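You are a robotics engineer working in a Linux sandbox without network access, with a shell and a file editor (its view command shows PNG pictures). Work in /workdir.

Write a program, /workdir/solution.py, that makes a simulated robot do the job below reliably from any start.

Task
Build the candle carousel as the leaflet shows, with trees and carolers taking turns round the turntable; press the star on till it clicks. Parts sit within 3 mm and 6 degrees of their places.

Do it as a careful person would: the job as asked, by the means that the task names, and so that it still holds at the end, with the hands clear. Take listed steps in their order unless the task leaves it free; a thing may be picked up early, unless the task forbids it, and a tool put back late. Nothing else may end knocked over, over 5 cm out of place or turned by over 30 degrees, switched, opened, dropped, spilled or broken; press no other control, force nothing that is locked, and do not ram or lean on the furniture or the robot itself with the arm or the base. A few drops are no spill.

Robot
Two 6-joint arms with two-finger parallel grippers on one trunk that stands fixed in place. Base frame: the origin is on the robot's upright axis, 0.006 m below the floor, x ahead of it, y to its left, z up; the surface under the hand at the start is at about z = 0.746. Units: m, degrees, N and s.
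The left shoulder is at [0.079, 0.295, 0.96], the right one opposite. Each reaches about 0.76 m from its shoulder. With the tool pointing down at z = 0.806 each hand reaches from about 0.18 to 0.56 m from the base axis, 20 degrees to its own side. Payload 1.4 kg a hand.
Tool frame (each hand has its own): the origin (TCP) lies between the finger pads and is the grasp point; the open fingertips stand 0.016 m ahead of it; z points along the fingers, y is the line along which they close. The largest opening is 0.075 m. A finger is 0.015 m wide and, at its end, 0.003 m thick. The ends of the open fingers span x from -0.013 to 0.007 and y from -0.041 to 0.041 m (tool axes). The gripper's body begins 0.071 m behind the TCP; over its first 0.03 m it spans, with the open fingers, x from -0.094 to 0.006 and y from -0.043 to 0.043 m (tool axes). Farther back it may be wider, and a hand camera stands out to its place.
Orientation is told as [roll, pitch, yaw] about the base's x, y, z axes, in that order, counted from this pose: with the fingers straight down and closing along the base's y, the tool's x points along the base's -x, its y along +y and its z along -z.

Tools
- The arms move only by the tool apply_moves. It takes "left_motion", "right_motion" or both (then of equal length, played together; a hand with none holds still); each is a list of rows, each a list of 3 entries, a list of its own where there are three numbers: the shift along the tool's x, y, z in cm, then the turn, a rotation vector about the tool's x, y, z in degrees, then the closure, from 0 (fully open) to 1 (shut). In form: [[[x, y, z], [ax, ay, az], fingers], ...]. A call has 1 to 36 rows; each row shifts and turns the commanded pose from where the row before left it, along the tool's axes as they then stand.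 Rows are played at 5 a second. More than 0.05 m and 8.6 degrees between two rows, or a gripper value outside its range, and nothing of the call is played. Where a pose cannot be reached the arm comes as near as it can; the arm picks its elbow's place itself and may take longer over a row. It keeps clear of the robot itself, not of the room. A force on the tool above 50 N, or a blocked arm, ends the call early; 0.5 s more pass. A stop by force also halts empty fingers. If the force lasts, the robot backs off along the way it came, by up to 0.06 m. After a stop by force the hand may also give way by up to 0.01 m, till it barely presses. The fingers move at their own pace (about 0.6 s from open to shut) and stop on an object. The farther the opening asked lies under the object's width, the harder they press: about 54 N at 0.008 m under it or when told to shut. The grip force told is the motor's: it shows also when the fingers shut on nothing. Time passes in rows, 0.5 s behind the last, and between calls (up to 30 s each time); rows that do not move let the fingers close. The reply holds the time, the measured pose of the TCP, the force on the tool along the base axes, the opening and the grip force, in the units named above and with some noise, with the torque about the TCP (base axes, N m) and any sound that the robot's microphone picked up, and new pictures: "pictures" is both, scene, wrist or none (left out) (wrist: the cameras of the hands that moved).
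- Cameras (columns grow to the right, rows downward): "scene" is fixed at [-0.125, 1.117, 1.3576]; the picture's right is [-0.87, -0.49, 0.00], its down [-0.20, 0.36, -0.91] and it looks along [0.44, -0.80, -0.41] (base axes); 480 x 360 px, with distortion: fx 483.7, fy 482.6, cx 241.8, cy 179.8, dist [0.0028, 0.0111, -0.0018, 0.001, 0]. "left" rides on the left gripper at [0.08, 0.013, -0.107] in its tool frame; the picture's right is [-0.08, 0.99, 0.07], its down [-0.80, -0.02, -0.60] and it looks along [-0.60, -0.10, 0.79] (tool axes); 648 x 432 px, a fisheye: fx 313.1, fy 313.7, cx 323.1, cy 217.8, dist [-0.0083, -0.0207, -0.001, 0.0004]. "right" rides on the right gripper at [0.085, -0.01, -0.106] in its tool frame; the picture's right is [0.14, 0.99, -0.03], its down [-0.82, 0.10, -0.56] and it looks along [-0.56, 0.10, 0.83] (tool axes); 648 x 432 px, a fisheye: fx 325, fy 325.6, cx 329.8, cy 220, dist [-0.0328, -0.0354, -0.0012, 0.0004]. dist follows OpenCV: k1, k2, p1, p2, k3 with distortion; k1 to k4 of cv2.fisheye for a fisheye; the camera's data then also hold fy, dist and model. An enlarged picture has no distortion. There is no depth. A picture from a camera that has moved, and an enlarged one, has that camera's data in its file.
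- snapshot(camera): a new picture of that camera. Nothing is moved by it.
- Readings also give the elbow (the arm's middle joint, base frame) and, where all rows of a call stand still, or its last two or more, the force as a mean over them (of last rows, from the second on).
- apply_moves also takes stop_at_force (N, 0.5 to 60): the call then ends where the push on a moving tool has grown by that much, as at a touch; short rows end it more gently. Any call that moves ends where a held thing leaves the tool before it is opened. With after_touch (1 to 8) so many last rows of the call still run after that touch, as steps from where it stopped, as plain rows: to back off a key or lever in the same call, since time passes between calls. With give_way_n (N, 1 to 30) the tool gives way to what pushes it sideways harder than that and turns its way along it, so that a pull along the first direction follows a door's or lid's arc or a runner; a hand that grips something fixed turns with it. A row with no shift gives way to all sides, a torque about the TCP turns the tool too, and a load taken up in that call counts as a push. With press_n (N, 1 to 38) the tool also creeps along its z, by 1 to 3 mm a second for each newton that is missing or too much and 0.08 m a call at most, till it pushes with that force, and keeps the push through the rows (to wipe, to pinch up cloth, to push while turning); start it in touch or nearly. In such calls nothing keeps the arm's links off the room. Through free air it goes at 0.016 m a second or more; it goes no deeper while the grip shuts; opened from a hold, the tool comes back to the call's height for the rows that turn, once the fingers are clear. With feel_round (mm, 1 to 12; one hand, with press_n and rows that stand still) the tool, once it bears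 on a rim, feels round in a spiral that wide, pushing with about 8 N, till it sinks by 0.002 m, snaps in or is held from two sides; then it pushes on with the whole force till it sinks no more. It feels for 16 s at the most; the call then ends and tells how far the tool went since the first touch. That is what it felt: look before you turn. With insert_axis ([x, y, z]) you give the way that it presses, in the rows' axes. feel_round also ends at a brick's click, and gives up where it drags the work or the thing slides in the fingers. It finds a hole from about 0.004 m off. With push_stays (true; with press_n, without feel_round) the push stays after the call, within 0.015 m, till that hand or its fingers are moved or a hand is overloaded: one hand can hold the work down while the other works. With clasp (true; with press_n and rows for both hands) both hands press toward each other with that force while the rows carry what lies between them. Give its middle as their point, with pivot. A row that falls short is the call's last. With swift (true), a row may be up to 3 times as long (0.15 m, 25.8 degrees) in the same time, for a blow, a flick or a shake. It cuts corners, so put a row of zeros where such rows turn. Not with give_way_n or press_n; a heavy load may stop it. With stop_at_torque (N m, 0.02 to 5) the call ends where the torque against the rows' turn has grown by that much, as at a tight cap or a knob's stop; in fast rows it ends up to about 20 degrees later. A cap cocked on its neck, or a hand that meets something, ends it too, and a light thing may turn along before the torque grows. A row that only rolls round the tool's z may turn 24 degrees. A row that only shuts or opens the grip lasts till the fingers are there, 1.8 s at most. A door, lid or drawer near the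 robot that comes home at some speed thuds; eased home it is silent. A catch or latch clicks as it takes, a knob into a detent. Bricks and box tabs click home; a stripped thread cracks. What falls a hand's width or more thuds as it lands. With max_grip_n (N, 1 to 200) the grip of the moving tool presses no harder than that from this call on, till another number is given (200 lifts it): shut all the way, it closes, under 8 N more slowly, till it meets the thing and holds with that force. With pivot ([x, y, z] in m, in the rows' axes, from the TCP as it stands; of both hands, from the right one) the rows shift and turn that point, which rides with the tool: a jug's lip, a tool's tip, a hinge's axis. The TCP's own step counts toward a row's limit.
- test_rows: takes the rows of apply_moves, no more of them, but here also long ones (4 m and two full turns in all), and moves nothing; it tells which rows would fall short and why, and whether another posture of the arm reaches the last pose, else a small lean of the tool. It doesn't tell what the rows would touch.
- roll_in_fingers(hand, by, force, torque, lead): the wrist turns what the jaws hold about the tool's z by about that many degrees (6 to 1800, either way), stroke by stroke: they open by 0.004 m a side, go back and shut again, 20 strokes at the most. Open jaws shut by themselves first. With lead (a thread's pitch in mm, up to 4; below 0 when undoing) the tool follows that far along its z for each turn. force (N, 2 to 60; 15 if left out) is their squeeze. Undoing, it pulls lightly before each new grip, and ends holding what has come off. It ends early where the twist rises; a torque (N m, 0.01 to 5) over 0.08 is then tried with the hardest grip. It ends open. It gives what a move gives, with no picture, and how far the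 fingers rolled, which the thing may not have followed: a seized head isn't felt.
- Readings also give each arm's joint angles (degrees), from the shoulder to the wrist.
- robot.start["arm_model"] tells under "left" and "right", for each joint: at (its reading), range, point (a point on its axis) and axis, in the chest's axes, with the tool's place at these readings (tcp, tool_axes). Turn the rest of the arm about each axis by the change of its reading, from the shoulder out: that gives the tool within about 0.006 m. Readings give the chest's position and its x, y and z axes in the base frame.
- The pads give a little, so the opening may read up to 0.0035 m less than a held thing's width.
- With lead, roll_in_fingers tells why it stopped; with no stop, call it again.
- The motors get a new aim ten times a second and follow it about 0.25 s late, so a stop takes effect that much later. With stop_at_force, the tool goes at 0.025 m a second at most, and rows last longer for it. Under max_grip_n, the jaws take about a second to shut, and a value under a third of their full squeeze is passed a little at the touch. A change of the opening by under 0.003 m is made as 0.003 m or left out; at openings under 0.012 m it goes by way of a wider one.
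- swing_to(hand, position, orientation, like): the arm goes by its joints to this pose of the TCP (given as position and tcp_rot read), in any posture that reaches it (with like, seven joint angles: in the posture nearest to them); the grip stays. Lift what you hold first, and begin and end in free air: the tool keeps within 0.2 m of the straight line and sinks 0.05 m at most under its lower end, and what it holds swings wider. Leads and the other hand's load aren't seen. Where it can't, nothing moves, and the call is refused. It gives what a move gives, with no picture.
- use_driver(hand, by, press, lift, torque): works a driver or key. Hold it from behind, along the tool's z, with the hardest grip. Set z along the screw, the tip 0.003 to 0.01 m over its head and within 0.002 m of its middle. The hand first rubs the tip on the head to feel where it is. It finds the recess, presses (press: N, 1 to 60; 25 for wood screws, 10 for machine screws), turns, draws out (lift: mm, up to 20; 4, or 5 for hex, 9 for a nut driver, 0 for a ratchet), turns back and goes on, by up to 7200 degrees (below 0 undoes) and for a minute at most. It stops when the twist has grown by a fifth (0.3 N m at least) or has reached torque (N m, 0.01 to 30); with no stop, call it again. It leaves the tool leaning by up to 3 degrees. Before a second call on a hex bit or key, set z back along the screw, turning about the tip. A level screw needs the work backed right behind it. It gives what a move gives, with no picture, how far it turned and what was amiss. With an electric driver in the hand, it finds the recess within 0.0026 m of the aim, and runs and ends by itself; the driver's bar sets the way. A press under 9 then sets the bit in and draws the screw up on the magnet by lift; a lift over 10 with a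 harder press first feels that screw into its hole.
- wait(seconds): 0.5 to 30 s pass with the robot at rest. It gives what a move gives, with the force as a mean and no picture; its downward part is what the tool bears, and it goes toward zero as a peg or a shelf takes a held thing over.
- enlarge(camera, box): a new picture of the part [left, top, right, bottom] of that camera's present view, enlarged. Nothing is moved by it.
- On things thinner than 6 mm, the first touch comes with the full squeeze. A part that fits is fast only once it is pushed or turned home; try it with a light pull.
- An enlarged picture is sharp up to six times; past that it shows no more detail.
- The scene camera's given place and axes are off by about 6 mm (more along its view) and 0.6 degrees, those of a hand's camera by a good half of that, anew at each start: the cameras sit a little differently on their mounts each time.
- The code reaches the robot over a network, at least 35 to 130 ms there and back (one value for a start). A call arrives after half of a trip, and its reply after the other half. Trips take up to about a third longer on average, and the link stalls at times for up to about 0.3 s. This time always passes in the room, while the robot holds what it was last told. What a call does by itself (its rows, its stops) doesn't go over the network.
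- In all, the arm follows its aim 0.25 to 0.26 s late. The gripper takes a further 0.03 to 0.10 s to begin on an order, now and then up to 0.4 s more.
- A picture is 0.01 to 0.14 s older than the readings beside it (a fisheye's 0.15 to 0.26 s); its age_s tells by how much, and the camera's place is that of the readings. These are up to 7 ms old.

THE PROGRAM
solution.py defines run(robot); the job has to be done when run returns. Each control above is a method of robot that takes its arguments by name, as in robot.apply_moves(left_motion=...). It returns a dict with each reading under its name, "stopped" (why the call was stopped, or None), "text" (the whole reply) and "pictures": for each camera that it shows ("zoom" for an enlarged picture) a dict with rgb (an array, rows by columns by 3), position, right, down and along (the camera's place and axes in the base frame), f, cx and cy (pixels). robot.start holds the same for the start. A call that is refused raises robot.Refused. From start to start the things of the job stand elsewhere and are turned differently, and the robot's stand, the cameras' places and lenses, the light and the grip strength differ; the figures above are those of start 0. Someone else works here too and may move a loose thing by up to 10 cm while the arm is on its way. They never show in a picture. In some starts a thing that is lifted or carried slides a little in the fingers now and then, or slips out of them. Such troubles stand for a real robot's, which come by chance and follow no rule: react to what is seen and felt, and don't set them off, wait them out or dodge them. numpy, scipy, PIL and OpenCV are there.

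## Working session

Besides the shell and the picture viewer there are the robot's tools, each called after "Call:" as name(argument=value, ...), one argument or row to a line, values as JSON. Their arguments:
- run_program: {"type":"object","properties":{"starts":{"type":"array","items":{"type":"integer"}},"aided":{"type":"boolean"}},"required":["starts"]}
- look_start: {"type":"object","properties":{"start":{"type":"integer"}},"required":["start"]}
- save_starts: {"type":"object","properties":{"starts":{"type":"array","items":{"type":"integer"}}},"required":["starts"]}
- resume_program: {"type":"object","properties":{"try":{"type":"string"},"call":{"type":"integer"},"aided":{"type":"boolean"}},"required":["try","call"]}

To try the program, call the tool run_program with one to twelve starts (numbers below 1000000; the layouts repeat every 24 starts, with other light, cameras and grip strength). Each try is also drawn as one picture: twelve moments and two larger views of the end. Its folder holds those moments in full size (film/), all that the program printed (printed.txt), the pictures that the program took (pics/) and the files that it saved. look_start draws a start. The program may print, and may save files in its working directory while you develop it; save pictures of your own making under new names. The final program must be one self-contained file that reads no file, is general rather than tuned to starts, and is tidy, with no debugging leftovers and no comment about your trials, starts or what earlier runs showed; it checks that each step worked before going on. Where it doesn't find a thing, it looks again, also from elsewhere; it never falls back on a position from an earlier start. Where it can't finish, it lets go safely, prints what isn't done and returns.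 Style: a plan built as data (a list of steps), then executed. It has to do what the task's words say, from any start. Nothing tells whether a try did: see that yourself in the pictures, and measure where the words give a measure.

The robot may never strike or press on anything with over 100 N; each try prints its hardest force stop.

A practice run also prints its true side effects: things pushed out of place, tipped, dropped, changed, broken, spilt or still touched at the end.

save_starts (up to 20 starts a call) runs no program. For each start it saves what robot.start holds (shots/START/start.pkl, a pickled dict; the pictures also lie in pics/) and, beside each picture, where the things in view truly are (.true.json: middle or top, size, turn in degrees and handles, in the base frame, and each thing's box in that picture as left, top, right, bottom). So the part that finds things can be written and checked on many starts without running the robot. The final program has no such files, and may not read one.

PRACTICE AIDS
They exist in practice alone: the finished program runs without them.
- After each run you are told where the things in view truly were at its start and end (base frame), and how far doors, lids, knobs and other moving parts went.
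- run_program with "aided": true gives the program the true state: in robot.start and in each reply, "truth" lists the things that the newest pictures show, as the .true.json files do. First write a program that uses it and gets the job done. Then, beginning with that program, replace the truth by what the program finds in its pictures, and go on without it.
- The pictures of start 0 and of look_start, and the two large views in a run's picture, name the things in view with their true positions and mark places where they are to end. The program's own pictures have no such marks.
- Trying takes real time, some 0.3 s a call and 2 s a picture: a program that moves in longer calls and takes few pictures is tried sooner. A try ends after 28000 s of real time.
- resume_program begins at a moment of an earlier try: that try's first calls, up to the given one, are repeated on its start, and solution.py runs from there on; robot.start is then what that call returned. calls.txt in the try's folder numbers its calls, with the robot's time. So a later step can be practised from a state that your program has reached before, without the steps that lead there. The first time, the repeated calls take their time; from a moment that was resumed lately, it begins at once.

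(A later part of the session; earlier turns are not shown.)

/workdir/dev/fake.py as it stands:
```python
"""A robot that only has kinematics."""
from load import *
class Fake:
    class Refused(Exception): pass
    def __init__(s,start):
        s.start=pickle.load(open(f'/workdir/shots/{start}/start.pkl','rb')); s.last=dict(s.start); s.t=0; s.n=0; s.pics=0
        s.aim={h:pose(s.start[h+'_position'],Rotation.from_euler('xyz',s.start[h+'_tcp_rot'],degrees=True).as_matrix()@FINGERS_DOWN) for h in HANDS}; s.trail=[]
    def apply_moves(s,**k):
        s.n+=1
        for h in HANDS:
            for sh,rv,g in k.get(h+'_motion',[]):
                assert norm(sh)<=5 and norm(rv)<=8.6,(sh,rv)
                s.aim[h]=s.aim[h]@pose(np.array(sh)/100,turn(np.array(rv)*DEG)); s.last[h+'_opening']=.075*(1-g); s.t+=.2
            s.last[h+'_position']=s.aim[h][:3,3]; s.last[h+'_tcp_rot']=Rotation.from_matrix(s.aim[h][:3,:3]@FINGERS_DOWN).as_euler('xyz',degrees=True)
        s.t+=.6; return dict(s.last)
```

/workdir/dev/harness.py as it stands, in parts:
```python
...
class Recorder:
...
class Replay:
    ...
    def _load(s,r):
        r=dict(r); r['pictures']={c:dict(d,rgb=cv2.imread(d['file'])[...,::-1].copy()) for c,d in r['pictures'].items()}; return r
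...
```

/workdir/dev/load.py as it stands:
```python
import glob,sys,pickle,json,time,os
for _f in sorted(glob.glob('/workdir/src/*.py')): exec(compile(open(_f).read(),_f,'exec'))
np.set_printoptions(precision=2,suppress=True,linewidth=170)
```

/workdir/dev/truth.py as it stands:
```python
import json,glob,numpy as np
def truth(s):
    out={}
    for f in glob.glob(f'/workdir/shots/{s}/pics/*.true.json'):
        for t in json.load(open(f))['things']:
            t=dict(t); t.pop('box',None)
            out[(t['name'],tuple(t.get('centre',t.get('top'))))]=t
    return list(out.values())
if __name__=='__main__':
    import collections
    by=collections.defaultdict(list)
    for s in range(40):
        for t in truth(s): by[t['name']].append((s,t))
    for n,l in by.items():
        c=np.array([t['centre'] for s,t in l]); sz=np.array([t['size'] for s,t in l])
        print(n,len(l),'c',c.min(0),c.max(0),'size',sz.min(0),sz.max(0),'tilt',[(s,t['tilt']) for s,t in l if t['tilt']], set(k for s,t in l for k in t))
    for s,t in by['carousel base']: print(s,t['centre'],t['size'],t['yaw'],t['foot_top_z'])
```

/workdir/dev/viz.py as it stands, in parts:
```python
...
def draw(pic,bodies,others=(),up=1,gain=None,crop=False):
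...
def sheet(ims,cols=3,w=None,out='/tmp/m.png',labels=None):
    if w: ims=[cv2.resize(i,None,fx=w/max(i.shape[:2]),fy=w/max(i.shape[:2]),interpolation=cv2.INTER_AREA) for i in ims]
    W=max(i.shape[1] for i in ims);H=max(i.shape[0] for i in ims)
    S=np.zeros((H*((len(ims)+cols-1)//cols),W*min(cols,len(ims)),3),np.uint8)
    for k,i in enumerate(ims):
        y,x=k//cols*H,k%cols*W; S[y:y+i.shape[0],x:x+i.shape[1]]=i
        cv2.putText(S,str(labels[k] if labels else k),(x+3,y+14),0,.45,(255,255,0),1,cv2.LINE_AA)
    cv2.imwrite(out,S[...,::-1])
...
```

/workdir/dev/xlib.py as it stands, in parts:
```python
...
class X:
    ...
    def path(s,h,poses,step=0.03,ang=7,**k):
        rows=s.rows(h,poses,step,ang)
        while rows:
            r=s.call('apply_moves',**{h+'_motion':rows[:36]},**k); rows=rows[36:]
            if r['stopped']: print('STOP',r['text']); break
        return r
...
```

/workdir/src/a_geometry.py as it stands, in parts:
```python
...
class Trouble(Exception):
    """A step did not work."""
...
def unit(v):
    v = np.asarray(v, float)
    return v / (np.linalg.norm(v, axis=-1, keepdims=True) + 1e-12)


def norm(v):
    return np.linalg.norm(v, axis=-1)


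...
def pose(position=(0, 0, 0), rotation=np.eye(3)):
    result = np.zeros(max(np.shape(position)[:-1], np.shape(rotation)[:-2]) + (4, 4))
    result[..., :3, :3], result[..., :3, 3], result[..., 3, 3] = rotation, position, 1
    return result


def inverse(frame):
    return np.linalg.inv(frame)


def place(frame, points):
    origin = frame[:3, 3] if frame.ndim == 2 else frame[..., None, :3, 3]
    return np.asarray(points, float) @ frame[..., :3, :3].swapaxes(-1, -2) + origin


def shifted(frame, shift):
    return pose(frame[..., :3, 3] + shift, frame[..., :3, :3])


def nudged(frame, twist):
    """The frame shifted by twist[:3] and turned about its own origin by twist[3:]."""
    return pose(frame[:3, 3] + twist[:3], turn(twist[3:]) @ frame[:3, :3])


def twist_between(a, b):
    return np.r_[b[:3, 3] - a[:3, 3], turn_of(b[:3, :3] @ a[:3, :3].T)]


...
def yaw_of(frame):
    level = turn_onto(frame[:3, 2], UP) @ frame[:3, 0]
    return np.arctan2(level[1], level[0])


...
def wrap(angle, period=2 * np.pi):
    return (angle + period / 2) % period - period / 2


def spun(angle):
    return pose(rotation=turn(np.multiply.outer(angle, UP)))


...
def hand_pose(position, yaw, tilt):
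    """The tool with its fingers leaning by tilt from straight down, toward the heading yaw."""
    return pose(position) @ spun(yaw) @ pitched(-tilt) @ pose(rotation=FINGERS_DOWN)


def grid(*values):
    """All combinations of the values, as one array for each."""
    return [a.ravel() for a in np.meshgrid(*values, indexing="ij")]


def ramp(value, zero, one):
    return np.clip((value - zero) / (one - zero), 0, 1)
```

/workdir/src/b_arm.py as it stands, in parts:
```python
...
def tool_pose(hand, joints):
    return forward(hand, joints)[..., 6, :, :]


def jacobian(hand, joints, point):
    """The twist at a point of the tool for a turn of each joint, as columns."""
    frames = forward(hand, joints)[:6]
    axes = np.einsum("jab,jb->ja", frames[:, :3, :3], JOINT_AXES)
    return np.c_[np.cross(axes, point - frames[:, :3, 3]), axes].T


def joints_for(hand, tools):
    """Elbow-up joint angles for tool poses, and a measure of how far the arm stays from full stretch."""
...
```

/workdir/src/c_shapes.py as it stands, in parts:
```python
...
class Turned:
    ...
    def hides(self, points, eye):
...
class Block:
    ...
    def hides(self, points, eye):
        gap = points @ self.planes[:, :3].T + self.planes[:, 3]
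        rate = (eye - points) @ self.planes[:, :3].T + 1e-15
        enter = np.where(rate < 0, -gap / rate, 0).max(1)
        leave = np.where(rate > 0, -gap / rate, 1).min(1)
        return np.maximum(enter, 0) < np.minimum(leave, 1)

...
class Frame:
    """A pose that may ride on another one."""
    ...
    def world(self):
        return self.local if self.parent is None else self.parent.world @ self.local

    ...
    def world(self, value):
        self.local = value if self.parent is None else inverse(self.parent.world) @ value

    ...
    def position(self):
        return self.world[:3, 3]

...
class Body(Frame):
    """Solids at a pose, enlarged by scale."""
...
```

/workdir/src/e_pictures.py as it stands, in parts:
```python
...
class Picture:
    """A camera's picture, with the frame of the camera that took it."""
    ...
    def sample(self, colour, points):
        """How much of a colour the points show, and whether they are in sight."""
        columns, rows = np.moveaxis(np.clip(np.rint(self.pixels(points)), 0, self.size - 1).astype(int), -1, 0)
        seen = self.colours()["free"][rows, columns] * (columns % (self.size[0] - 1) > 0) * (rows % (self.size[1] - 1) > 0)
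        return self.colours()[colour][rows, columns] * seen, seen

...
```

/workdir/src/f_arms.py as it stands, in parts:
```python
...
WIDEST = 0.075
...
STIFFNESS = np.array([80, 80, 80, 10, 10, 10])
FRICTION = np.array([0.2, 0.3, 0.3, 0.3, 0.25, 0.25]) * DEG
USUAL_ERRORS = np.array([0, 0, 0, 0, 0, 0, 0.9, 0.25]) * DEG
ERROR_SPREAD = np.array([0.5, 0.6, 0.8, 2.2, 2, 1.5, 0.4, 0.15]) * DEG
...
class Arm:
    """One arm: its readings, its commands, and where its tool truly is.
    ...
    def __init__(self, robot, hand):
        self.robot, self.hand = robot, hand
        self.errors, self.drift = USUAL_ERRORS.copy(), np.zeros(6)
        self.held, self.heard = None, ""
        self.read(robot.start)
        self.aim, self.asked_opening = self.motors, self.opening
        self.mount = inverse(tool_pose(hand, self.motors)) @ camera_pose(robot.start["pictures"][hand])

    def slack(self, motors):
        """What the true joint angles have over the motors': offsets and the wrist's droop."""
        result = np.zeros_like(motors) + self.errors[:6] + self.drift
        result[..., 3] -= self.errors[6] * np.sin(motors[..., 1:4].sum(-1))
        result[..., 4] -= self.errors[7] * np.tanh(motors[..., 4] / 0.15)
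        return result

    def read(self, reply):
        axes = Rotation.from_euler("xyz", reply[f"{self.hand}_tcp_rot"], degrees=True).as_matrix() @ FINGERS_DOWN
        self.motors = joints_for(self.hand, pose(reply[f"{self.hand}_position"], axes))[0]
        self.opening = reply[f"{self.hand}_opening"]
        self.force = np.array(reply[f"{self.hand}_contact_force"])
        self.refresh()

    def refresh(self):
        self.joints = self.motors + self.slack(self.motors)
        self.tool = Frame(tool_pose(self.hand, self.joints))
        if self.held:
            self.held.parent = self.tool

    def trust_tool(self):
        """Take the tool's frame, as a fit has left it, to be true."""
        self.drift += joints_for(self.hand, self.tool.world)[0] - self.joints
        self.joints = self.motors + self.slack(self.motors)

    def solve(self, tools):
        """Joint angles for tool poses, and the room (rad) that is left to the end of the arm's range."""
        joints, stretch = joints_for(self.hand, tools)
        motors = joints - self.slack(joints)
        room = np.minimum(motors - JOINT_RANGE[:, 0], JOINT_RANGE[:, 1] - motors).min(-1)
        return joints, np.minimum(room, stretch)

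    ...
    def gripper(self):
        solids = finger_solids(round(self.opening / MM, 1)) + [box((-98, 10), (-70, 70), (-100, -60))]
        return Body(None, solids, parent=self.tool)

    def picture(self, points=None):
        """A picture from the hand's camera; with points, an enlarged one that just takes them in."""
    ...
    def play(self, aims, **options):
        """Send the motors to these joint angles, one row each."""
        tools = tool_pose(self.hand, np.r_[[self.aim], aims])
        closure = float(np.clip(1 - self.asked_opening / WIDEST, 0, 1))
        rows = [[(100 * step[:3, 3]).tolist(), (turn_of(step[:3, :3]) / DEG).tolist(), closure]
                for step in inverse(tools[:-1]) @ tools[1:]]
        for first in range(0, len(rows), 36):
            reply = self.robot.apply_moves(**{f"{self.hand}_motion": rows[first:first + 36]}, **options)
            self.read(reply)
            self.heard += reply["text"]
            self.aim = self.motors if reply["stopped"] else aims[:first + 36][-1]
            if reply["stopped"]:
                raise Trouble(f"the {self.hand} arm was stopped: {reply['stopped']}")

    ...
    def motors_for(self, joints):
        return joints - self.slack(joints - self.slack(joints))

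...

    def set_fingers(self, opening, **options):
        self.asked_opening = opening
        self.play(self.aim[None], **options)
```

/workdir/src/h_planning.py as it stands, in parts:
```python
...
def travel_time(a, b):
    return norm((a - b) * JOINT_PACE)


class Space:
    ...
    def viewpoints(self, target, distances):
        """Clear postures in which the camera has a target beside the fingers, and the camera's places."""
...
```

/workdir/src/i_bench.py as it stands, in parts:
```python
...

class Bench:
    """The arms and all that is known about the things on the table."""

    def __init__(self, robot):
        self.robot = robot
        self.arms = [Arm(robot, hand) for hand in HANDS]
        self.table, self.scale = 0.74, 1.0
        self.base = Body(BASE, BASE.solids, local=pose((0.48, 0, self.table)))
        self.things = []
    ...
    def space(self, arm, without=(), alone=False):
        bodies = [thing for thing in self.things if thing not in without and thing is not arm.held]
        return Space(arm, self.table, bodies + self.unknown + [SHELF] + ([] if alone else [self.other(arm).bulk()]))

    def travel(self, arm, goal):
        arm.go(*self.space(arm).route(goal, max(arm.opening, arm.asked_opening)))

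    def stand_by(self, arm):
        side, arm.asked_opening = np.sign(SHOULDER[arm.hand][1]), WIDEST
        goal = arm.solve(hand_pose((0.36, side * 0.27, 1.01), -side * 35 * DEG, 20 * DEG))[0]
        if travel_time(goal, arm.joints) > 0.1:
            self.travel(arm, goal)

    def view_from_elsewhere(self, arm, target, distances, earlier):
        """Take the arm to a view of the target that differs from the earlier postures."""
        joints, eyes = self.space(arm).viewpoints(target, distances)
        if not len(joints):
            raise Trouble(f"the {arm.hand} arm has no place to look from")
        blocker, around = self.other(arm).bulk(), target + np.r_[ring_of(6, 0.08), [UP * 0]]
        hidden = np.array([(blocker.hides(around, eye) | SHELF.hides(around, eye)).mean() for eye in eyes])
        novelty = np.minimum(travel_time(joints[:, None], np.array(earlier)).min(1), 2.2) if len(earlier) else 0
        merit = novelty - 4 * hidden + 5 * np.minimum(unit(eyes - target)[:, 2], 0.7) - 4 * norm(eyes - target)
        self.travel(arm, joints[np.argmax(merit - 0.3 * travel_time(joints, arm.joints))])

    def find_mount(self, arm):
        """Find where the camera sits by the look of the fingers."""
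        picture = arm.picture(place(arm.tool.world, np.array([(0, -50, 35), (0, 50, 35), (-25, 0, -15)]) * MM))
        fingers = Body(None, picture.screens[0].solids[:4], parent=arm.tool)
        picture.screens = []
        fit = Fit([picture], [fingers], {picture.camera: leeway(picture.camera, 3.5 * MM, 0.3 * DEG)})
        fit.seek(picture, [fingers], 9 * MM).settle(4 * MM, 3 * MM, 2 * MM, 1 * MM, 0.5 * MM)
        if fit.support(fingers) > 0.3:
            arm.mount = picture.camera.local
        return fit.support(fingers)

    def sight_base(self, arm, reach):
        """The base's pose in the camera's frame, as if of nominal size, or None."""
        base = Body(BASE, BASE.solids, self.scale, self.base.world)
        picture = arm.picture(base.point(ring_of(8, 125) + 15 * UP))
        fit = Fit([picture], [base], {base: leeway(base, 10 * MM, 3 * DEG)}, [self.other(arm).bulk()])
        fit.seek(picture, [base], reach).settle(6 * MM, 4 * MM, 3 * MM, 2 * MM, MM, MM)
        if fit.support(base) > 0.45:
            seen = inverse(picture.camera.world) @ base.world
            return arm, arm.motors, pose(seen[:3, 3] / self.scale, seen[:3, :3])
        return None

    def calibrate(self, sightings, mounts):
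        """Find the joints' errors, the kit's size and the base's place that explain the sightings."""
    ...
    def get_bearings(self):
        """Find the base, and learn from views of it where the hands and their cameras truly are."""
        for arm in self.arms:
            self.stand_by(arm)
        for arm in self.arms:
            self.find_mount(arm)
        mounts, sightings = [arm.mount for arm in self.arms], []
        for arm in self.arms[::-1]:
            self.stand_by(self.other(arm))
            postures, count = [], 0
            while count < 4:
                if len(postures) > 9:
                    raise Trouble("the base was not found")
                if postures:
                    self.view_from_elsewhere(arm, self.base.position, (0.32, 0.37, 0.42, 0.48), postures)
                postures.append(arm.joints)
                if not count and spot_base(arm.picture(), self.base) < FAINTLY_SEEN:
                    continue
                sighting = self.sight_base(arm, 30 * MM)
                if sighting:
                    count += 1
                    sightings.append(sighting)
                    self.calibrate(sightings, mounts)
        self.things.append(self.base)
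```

```bash
cd /workdir && python - <<'E'
s=open('/workdir/src/f_arms.py').read()
s=s.replace("FRICTION = np.array([0.2, 0.3, 0.3, 0.3, 0.25, 0.25]) * DEG","FRICTION = np.array([0.12, 0.28, 0.26, 0.2, 0.14, 0.18]) * DEG\nBACKLASH = np.array([0.14, 0, 0, 0, 0.07, 0.1]) * DEG")
s=s.replace("0.9, 0.25]) * DEG","0.8, 0.15]) * DEG")
s=s.replace('''        self.held, self.heard = None, ""
        self.read(robot.start)
''','''        self.held, self.heard = None, ""
        self.rubbing, self.play_taken = np.zeros(6), np.zeros(6)
        self.motors = self.motors_in(robot.start)
        self.read(robot.start)
''')
s=s.replace('''    def read(self, reply):
        axes = Rotation.from_euler("xyz", reply[f"{self.hand}_tcp_rot"], degrees=True).as_matrix() @ FINGERS_DOWN
        self.motors = joints_for(self.hand, pose(reply[f"{self.hand}_position"], axes))[0]
''','''    def motors_in(self, reply):
        axes = Rotation.from_euler("xyz", reply[f"{self.hand}_tcp_rot"], degrees=True).as_matrix() @ FINGERS_DOWN
        return joints_for(self.hand, pose(reply[f"{self.hand}_position"], axes))[0]

    def note_motors(self, motors):
        self.play_taken = np.clip(self.play_taken + motors - self.motors, -BACKLASH, BACKLASH)
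        self.motors = motors

    def read(self, reply):
        self.note_motors(self.motors_in(reply))
''')
s=s.replace('''        self.joints = self.motors + self.slack(self.motors)
        self.tool''','''        self.joints = self.motors + self.slack(self.motors) - self.play_taken
        self.tool''')
s=s.replace('''        self.drift += joints_for(self.hand, self.tool.world)[0] - self.joints
        self.joints = self.motors + self.slack(self.motors)
''','''        joints = joints_for(self.hand, self.tool.world)[0]
        self.drift, self.joints = self.drift + joints - self.joints, joints
''')
s=s.replace('''            self.read(reply)
            self.heard += reply["text"]
            self.aim = self.motors if reply["stopped"] else aims[:first + 36][-1]
            if reply["stopped"]:
''','''            for aim in aims[first:first + 36]:
                rubbing = np.clip(self.rubbing + aim - self.aim, -FRICTION, FRICTION)
                self.note_motors(self.motors + (aim - rubbing) - (self.aim - self.rubbing))
                self.aim, self.rubbing = aim, rubbing
            self.read(reply)
            self.heard += reply["text"]
            if reply["stopped"]:
                self.aim = self.motors
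''')
s=s.replace('''    def set_fingers''','''    def aim_for(self, change):
        """The aim that changes the true joint angles by so much, friction and backlash allowed for."""
        way, share = np.sign(change), ramp(np.abs(change), 0.02 * DEG, 0.08 * DEG)
        return self.aim + change + share * (way * (FRICTION + BACKLASH) - self.rubbing - self.play_taken)

    def home_in(self, goal, point=(0, 0, 0), tolerance=0.7 * MM, tries=4):
        """Correct the aim till a point of the tool is where it would be at the goal."""
        weights = 1 / np.array([0.25 * MM, 0.25 * MM, 0.6 * MM, 0.2 * DEG, 0.2 * DEG, 0.2 * DEG])
        for _ in range(tries):
            miss = twist_between(self.tool.world @ pose(point), goal @ pose(point))
            if norm(miss * weights) < tolerance * weights[0]:
                break
            effect = weights[:, None] * jacobian(self.hand, self.joints, place(self.tool.world, point))
            change = np.linalg.solve(effect.T @ effect + np.eye(6) / (1.0 * DEG) ** 2, effect.T @ (weights * miss))
            self.play(self.aim_for(change)[None])

    def set_fingers''')
open('/workdir/src/f_arms.py','w').write(s)

s=open('/workdir/src/i_bench.py').read()
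s=s.replace("return arm, arm.motors, pose(","return arm, arm.motors - arm.play_taken, pose(")
s=s.replace("np.array([(0, -50, 35), (0, 50, 35), (-25, 0, -15)]) * MM","np.array([(0, -45, 35), (0, 45, 35), (6, 0, -50)]) * MM")
s=s.replace("def stand_by(self, arm):","def stand_by(self, arm, opening=WIDEST):").replace("np.sign(SHOULDER[arm.hand][1]), WIDEST","np.sign(SHOULDER[arm.hand][1]), opening")
s=s.replace("            self.stand_by(arm)\n","            self.stand_by(arm, 0.03)\n")
s=s.replace("        joints, eyes = self.space(arm).viewpoints(target, distances)\n","        arm.asked_opening = WIDEST\n        joints, eyes = self.space(arm).viewpoints(target, distances)\n")
s=s.replace('''            while count < 4:
                if len(postures) > 9:
                    raise Trouble("the base was not found")
                if postures:
                    self.view_from_elsewhere(arm, self.base.position, (0.32, 0.37, 0.42, 0.48), postures)
''','''            while count < 5:
                if len(postures) > 10:
                    raise Trouble("the base was not found")
                if postures:
                    aside = np.array([0.03, 0.13 * (-1) ** len(postures), 0]) * (count < 3)
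                    self.view_from_elsewhere(arm, self.base.position + aside, np.arange(0.2, 0.5, 0.04), postures)
''')
s=s.replace('''                    self.calibrate(sightings, mounts)
        self.things.append(self.base)
''','''                    self.calibrate(sightings, mounts)
                if count > 2:
                    self.things, self.unknown = [self.base], [Body(None, ROUND_THE_BASE, parent=self.base)]
''')
s=s.replace('''class Bench:''','''ROUND_THE_BASE = [box((125, 900), (-900, 900), (0, 170), spun(angle)) for angle in np.arange(4) * 90 * DEG]


class Bench:''')
open('/workdir/src/i_bench.py','w').write(s)
E
cat > dev/t_cal.py <<'E'
from fake import *
import load
from truth import truth
out=[]
for s in range(0,24,2):
    r=Fake(s); B=Bench(r); T=[t for t in truth(s) if 'base' in t['name']][0]; W=pose(T['centre'][:2]+T['foot_top_z'][:1])@spun(T['yaw']*DEG); sc=T['size'][0]/.206; rng=np.random.default_rng(s)
    real={a:Arm(r,a.hand) for a in B.arms}
    for a in real.values(): a.errors=USUAL_ERRORS+rng.normal(0,1,8)*ERROR_SPREAD; a.mount=nudged(pose(),rng.normal(0,1,6)*np.repeat([.6*MM,.35*DEG],3))@a.mount
    def spot(p,b):
        if not B.things: b.world=shifted(W,[.02,-.02,0])
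        return 1
    load.spot_base=spot; Arm.picture=lambda *a:None; B.find_mount=lambda a:0; d=[]
    def sight(a,reach):
        m=a.motors-a.play_taken; R=real[a]; c=tool_pose(a.hand,m+R.slack(m)+rng.normal(0,.07*DEG,6))@R.mount
        S=inverse(c)@nudged(W,rng.normal(0,1,6)*np.repeat([.3*MM,.15*DEG],3)); d.append(norm(S[:3,3])); return a,m,pose(S[:3,3]/sc,S[:3,:3])
    B.sight_base=sight
    try: B.get_bearings()
    except Trouble as e: print(s,e); continue
    e=[]
    for a,off in zip(B.arms,([-.13,.27,.02],[-.1,-.3,.02])):
        G=hand_pose(B.base.position+off,0,.1); m=a.motors_for(a.solve(G)[0]); e.append((tool_pose(a.hand,m+real[a].slack(m))[2,3]-W[2,3]-.02)*1000)
    print(s,round(r.t),(B.base.position-W[:3,3])*1000,np.array([(B.scale/sc-1)*100]+e),np.array(d))
E
cd dev; python t_cal.py
```

```text
0 28 [-0.02  2.91  1.36] [-0.08  0.08  1.51] [0.53 0.37 0.32 0.28 0.28 0.52 0.31 0.35 0.28 0.28]
2 31 [-0.68 -0.99  1.06] [-0.28  1.07  0.43] [0.53 0.37 0.33 0.28 0.28 0.51 0.25 0.38 0.24 0.28]
4 26 [ 0.12 -0.78  0.68] [ 0.1  -0.22  0.29] [0.53 0.37 0.36 0.28 0.28 0.64 0.43 0.46 0.4  0.4 ]
6 31 [-2.34 -1.    0.67] [-0.32  0.88 -0.35] [0.6  0.4  0.35 0.4  0.4  0.48 0.32 0.24 0.28 0.24]
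8 33 [-0.38  0.65 -2.54] [-0.07 -0.67 -1.07] [0.5  0.42 0.34 0.24 0.24 0.49 0.26 0.37 0.28 0.28]
10 26 [-0.33 -0.42 -1.15] [ 0.01 -0.33 -1.07] [0.63 0.43 0.38 0.44 0.44 0.53 0.38 0.3  0.28 0.36]
12 30 [-0.53 -0.86  1.54] [-0.04  0.7  -0.17] [0.61 0.4  0.35 0.4  0.4  0.44 0.27 0.21 0.24 0.24]
14 35 [-0.77 -0.74  1.14] [-0.12  1.61  0.74] [0.51 0.39 0.38 0.24 0.24 0.55 0.35 0.42 0.28 0.28]
16 24 [-0.55  1.94  0.12] [ 0.11 -0.93 -0.05] [0.57 0.4  0.41 0.44 0.44 0.55 0.24 0.35 0.28 0.4 ]
18 27 [-0.46 -2.07  1.87] [-0.38  1.48  0.89] [0.51 0.36 0.34 0.28 0.28 0.59 0.44 0.44 0.4  0.4 ]
20 35 [0.38 0.58 0.49] [0.08 0.09 0.93] [0.56 0.36 0.33 0.24 0.28 0.45 0.35 0.27 0.28 0.28]
22 33 [-1.04 -0.25 -0.31] [-0.22  0.49 -0.05] [0.49 0.34 0.34 0.28 0.28 0.52 0.26 0.4  0.28 0.28]
```

```bash
cd /workdir && cat > solution.py <<'E'
import sys; sys.path.insert(0,'/workdir/dev')
from load import *
from harness import Recorder
def run(robot):
    robot=Recorder(robot); B=Bench(robot)
    for a in B.arms:
        p=np.array(robot.start[a.hand+'_position'])+[0,0,.01]
        r=robot.swing_to(hand=a.hand,position=p.tolist(),orientation=[0,0,0]); a.read(r); a.aim=joints_for(a.hand,pose(p,FINGERS_DOWN))[0]
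    B.get_bearings(); T=robot.truth[0]; print(robot.t,(B.base.position-(T['centre'][:2]+T['foot_top_z'][:1]))*1000,B.scale/(T['size'][0]/.206))
    R=spun(wrap(yaw_of(B.base.world),np.pi/2)); P=[]
    for a,off,n in zip(B.arms,([-.09,.25,.03],[-.07,-.31,.01]),(3,2)):
        e=[]
        for k in range(n):
            B.view_from_elsewhere(a,B.base.position+place(R,off),(.3,.34,.38,.42,.46),e); e.append(a.joints); P.append(a.picture())
    print(robot.t,robot.n)
    x,y=grid(np.arange(.15,.6,.004),B.base.position[1]+np.arange(.12,.5,.004)); S=np.c_[x,y,x*0+B.table+.015]
    star=S[np.argmax(sum(p.sample('yellow',S)[0] for p in P[:3]))]
    things=[(t['name'].split()[-1],np.array(t['centre']),max(t['size']),t) for t in robot.truth[1:]]+[('star',star,.05,None),('fan',B.base.position+place(R,np.array([.05,-.28,.02])*B.scale),.18,None)]
    B.unknown=[Body(None,[box((0,1000),(-800,800),(700,B.table*1000+30))])]+[Body(None,[box((-15,15),(-15,15),np.array(t['foot_top_z'])*1000)],1,pose([*c[:2],0])) for n,c,s,t in things if t]
    done=set()
    for n,c,s,t in things:
        key=(n,bool(t and t['tilt']))
        if key in done: continue
        done.add(key); a=B.arms[n in('fan','cross','turntable')]; E=[]
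        for elev in (25,45,65):
            J,eyes=B.space(a).viewpoints(c,np.arange(.18,.45,.03)); d=unit(eyes-c)
            others=[o for o in B.unknown[1:] if norm(o.position[:2]-c[:2])>.005]+[SHELF]
            m=-abs(np.arcsin(d[:,2])/DEG-elev)/15-8*norm(eyes-c)-.3*travel_time(J,a.joints)-sum(1.5*np.maximum(d[:,:2]@e[:2],0) for e in E)-np.array([2*any(o.hides(c[None],e)[0] for o in others) for e in eyes])
            k=m.argmax(); E.append(d[k])
            try: B.travel(a,J[k])
            except Trouble as e: print(n,e); continue
            a.picture(c+np.r_[np.eye(3),-np.eye(3)]*(s*.6+.004)); print(n,robot.n,end='; ')
    a=B.arms[1]; rng=np.random.default_rng(0); B.stand_by(B.arms[0])
    T=hand_pose([.42,-.05,.86],0.3,.25); q=a.solve(T)[0]; B.travel(a,q); M=[]
    for k in range(10):
        G=shifted(T,rng.normal(0,.002,3)); m=[]
        for i in range(3): a.home_in(G,[0,0,.06],tries=1); m.append(twist_between(G@pose([0,0,.06]),a.tool.world@pose([0,0,.06]))/U)
        M.append(m)
    M=np.array(M); print(norm(M[...,:2]).T); print(np.sqrt((M**2).mean(0)))
E
```

```text
(no output)
```

Call:
run_program(
  starts=[20,11],
  aided=true,
)

```text
start 20: the program crashed; ended at 166 s after 106 calls; force stops 0; side effects: none; picture: runs/010_start20/film.png
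truly, at the start (base frame, m): carousel base middle [0.402, 0.081, 0.759], turned -89.0 degrees; carousel turntable middle [0.275, -0.292, 0.772], turned -81.0 degrees; green fir tree middle [0.333, 0.517, 0.754], turned -3.0 degrees; red caroler middle [0.225, 0.503, 0.754], turned 0.0 degrees; green fir tree middle [0.164, 0.478, 0.771], turned 151.0 degrees; red caroler middle [0.285, 0.326, 0.775], turned 169.0 degrees; carousel pillar middle [0.418, 0.427, 0.816], turned -152.0 degrees; carousel candle middle [0.355, 0.426, 0.785], turned 132.0 degrees; carousel pillar middle [0.419, 0.366, 0.816], turned -137.0 degrees; carousel candle middle [0.356, 0.365, 0.785], turned 121.0 degrees; carousel pillar middle [0.42, 0.306, 0.816], turned 15.0 degrees; carousel candle middle [0.357, 0.305, 0.785], turned 160.0 degrees; carousel pillar middle [0.421, 0.245, 0.816], turned -89.0 degrees; carousel candle middle [0.358, 0.244, 0.785], turned -89.0 degrees; carousel cross middle [0.227, -0.162, 0.762], turned 101.0 degrees; carousel spindle middle [0.234, 0.393, 0.831], turned -63.0 degrees
truly, at the end (base frame, m): carousel base middle [0.402, 0.081, 0.759], turned -89.0 degrees; carousel turntable middle [0.275, -0.292, 0.772], turned -81.0 degrees; green fir tree middle [0.333, 0.517, 0.754], turned -3.0 degrees; red caroler middle [0.225, 0.503, 0.754], turned 0.0 degrees; green fir tree middle [0.164, 0.478, 0.771], turned 151.0 degrees; red caroler middle [0.285, 0.326, 0.775], turned 169.0 degrees; carousel pillar middle [0.418, 0.427, 0.816], turned -152.0 degrees; carousel candle middle [0.355, 0.426, 0.785], turned 132.0 degrees; carousel pillar middle [0.419, 0.366, 0.816], turned -137.0 degrees; carousel candle middle [0.356, 0.365, 0.785], turned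 121.0 degrees; carousel pillar middle [0.42, 0.306, 0.816], turned 15.0 degrees; carousel candle middle [0.357, 0.305, 0.785], turned 160.0 degrees; carousel pillar middle [0.421, 0.245, 0.816], turned -89.0 degrees; carousel candle middle [0.358, 0.244, 0.785], turned -89.0 degrees; carousel cross middle [0.227, -0.162, 0.762], turned 101.0 degrees; carousel spindle middle [0.234, 0.393, 0.831], turned -63.0 degrees
42.3 [ 3.16 -7.43 -7.25] 1.0062665501893036
57.8 37
turntable 39; turntable 41; turntable 43; tree 45; tree 47; tree 49; caroler 51; caroler 53; caroler 55; tree 57; tree 59; tree 61; caroler 63; caroler 65; caroler 67; pillar 69; pillar 71; pillar 73; candle 75; candle 77; candle 79; cross 81; cross 83; cross 85; spindle 87; spindle 89; spindle 91; star 93; star 95; star 97; fan 99; fan 101; fan 103; Traceback (most recent call last):
  File "<frozen runpy>", line 203, in _run_module_as_main
  File "<frozen runpy>", line 88, in _run_code
  File "solution.py", line 37, in run
    for i in range(3): a.home_in(G,[0,0,.06],tries=1); m.append(twist_between(G@pose([0,0,.06]),a.tool.world@pose([0,0,.06]))/U)
                                                                                                                              ^
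NameError: name 'U' is not defined. Did you mean: 'UP'?

start 11: the program crashed; ended at 147 s after 94 calls; force stops 0; side effects: none; picture: runs/010_start11/film.png
truly, at the start (base frame, m): carousel base middle [0.469, -0.099, 0.757], turned -101.0 degrees; carousel turntable middle [0.253, -0.447, 0.768], turned 64.0 degrees; green fir tree middle [0.528, 0.28, 0.769], turned -135.0 degrees; red caroler middle [0.393, 0.202, 0.772], turned 44.0 degrees; green fir tree middle [0.329, 0.212, 0.769], turned 108.0 degrees; red caroler middle [0.367, 0.306, 0.766], turned 66.0 degrees; carousel pillar middle [0.544, 0.23, 0.81], turned -143.0 degrees; carousel candle middle [0.486, 0.238, 0.781], turned 108.0 degrees; carousel pillar middle [0.535, 0.174, 0.81], turned -103.0 degrees; carousel candle middle [0.477, 0.182, 0.781], turned 87.0 degrees; carousel pillar middle [0.506, 0.118, 0.81], turned 73.0 degrees; carousel candle middle [0.469, 0.126, 0.781], turned -113.0 degrees; carousel pillar middle [0.519, 0.062, 0.81], turned -99.0 degrees; carousel candle middle [0.461, 0.07, 0.781], turned -99.0 degrees; carousel cross middle [0.271, -0.26, 0.759], turned 1.0 degrees; carousel spindle middle [0.37, 0.227, 0.824], turned 63.0 degrees
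truly, at the end (base frame, m): carousel base middle [0.469, -0.099, 0.757], turned -101.0 degrees; green fir tree middle [0.528, 0.28, 0.769], turned -135.0 degrees; red caroler middle [0.393, 0.202, 0.772], turned 44.0 degrees; green fir tree middle [0.329, 0.212, 0.769], turned 108.0 degrees; red caroler middle [0.367, 0.306, 0.766], turned 66.0 degrees; carousel pillar middle [0.544, 0.23, 0.81], turned -143.0 degrees; carousel candle middle [0.486, 0.238, 0.781], turned 108.0 degrees; carousel pillar middle [0.535, 0.174, 0.81], turned -103.0 degrees; carousel candle middle [0.477, 0.182, 0.781], turned 87.0 degrees; carousel pillar middle [0.506, 0.118, 0.81], turned 73.0 degrees; carousel candle middle [0.469, 0.126, 0.781], turned -113.0 degrees; carousel pillar middle [0.519, 0.062, 0.81], turned -99.0 degrees; carousel candle middle [0.461, 0.07, 0.781], turned -99.0 degrees; carousel cross middle [0.271, -0.26, 0.759], turned 1.0 degrees; carousel spindle middle [0.37, 0.227, 0.824], turned 63.0 degrees; carousel fan middle [0.431, -0.377, 0.775], turned -103.0 degrees
35.9 [ 3.77  5.31 -5.82] 1.0012752037801054
49.8 37
turntable 39; turntable 41; turntable 43; tree 45; tree 47; tree 49; caroler 51; caroler 53; caroler 55; pillar 57; pillar 59; pillar 61; candle 63; candle 65; candle 67; cross 69; cross 71; cross 73; spindle 75; spindle 77; spindle 79; star 81; star 83; star 85; fan 87; fan 89; fan 91; Traceback (most recent call last):
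  File "<frozen runpy>", line 203, in _run_module_as_main
  File "<frozen runpy>", line 88, in _run_code
  File "solution.py", line 37, in run
    for i in range(3): a.home_in(G,[0,0,.06],tries=1); m.append(twist_between(G@pose([0,0,.06]),a.tool.world@pose([0,0,.06]))/U)
                                                                                                                              ^
NameError: name 'U' is not defined. Did you mean: 'UP'?
```

```bash
cd /workdir/dev && cat > t_cal2.py <<'E'
from viz import *
from harness import *
oc=Bench.calibrate; om=Bench.find_mount; ims=[]; os_=Fit.support
def cal(s,S,m):
    f=oc(s,S,m)
    if len(S)==10: print(f[:60].reshape(-1,6).T); print(f[65:].reshape(2,-1)); s.S=S,m
Bench.calibrate=cal
def fm(s,a):
    m=a.mount; print('mount',om(s,a),twist_between(m,a.mount)/U)
Bench.find_mount=fm
def sup(s,b):
    v=os_(s,b)
    if b.kind is None: ims.append(draw(s.pictures[0],[b]))
    return v
Fit.support=sup
for run in sys.argv[1:]:
    r=Replay(run); B=Bench(r)
    for a in B.arms: a.read(r.swing_to()); a.aim=a.motors
    B.get_bearings(); T=r.truth[0]; print((B.base.position-(T['centre'][:2]+T['foot_top_z'][:1]))*1000,B.scale/(T['size'][0]/.206))
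sheet(ims[::2],4,450)
E
python t_cal2.py 010_start20 010_start11
```

```text
mount 0.7084633144621821 [0.18 0.77 3.83 0.36 0.05 0.03]
mount 0.710345770232519 [-4.09 -0.01  7.84 -0.21  0.1  -0.7 ]
[[-0.58  1.01 -0.29 -0.86  0.03  0.17  0.18  0.4  -0.7   0.64]
 [-1.37 -0.05  1.19  0.35  0.3   0.81 -0.34  1.03 -1.89 -0.04]
 [-1.44 -0.25  0.2   0.65  0.81 -2.06  0.98 -0.73  0.8   1.02]
 [ 1.22 -0.08  1.28  0.81  0.82  1.28  0.58  1.09  0.17  0.79]
 [ 1.63 -0.49 -0.72 -0.64 -1.27 -0.63  0.78  0.07  1.45  0.88]
 [ 0.07  0.09 -0.17  0.14 -0.48  0.8  -0.29  0.69 -1.48  0.64]]
[[-0.78  0.46  0.18 -0.81 -0.44 -0.27 -0.85 -1.35  0.54 -0.07  0.12  0.24  0.21  0.09]
 [-2.78  1.5  -0.5   0.62 -0.14  1.88 -0.36 -1.07  0.9  -0.06 -0.05 -0.22  0.2  -0.41]]
[ 3.05 -7.55 -7.01] 1.006080768770667
mount 0.7311402965917214 [ 2.52  0.42  2.76 -0.19 -0.12  0.17]
mount 0.7035641616339454 [-0.07 -5.19  2.01 -0.06  0.01 -0.11]
[[ 0.2   0.03  0.59 -0.25 -0.1  -0.47 -0.27  0.81 -0.63  0.09]
 [ 0.02 -0.18  0.1  -0.13  0.05  0.57  0.67  0.99 -1.84 -0.25]
 [-0.7  -0.23 -0.05  0.64  0.56 -2.05  1.22 -0.82  0.89  0.51]
 [ 0.67  0.09  0.65  0.08 -0.38  0.91  0.97  0.85  0.04  0.78]
 [ 0.18 -0.15 -0.35  0.22 -0.94 -1.12  1.1   1.39  1.22  1.56]
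 [-0.44  0.28  0.1   0.02  0.07 -0.92  0.77  0.01 -0.27  0.38]]
[[ 1.16  1.75 -0.67  0.5   0.58 -1.06  0.14  0.39 -0.07 -0.14 -0.18 -0.85 -1.21  0.31]
 [ 1.3   0.84 -0.28 -0.61 -0.24 -0.28 -0.    0.    0.01  0.4   0.07  0.46  0.15 -0.12]]
[ 3.61  5.89 -5.69] 1.000905656593556
```

View /tmp/m.png

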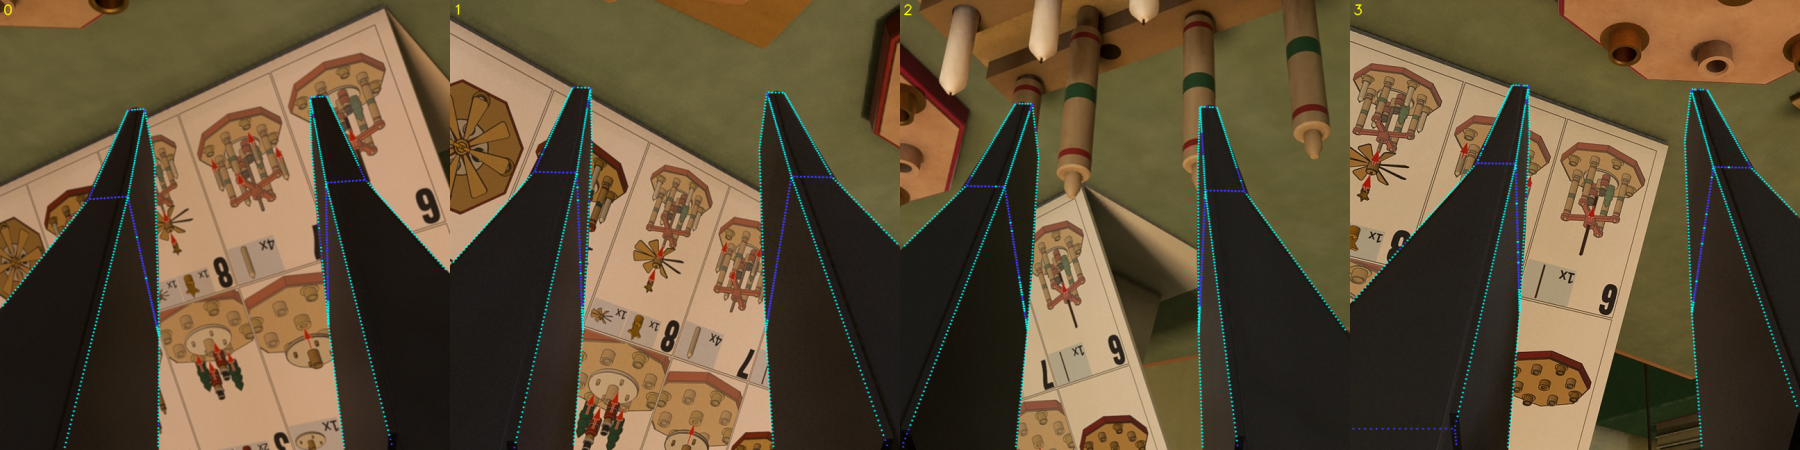

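```bash
cd /workdir/dev && cat >> viz.py <<'E'
from harness import *
def load_run(run):
    r=Replay(run); B=Bench(r)
    if r.log[1][0]=='swing_to' and not hasattr(Arm,'wake'):
        for a in B.arms: a.read(r.swing_to()); a.aim=a.motors
    B.get_bearings(); P={}
    for i in range(r.n+1,len(r.log)):
        n,k,rep,*_=r.log[i]
        if 'left_position' in rep:
            for a in B.arms:
                if a.hand+'_motion' in k: a.read(rep)
        else:
            a=B.arms[k['camera']=='right']; d=list(r._load(rep)['pictures'].values())[0]
            P[i]=Picture(d,Frame(a.mount,a.tool),[a.gripper(),SHELF]); P[i].hand=a.hand
    return B,P,r
E
cat > /tmp/c.py <<'E'
import sys; sys.path.insert(0,'/workdir/dev')
from viz import *
D={}
for run in ('010_start20','010_start11'):
    B,P,r=load_run(run); D[run[-2:]]=dict(P=P,table=B.table,scale=B.scale,base=B.base.world,truth=r.truth)
pickle.dump(D,open('close.pkl','wb'))
k=[('20',i) for i in (39,41,45,47,51,53,57,59,63,65,69,71,75,77,81,87,89,93,95,97,99,101)]+[('11',i) for i in (39,41,43,45,47,51,57,59,75,77,81,83,85,87,89,91)]
sheet([D[a]['P'][i].rgb[::-1,::-1] for a,i in k],8,240,labels=[f'{a}:{i}' for a,i in k])
E
python /tmp/c.py
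```

```text
(no output)
```

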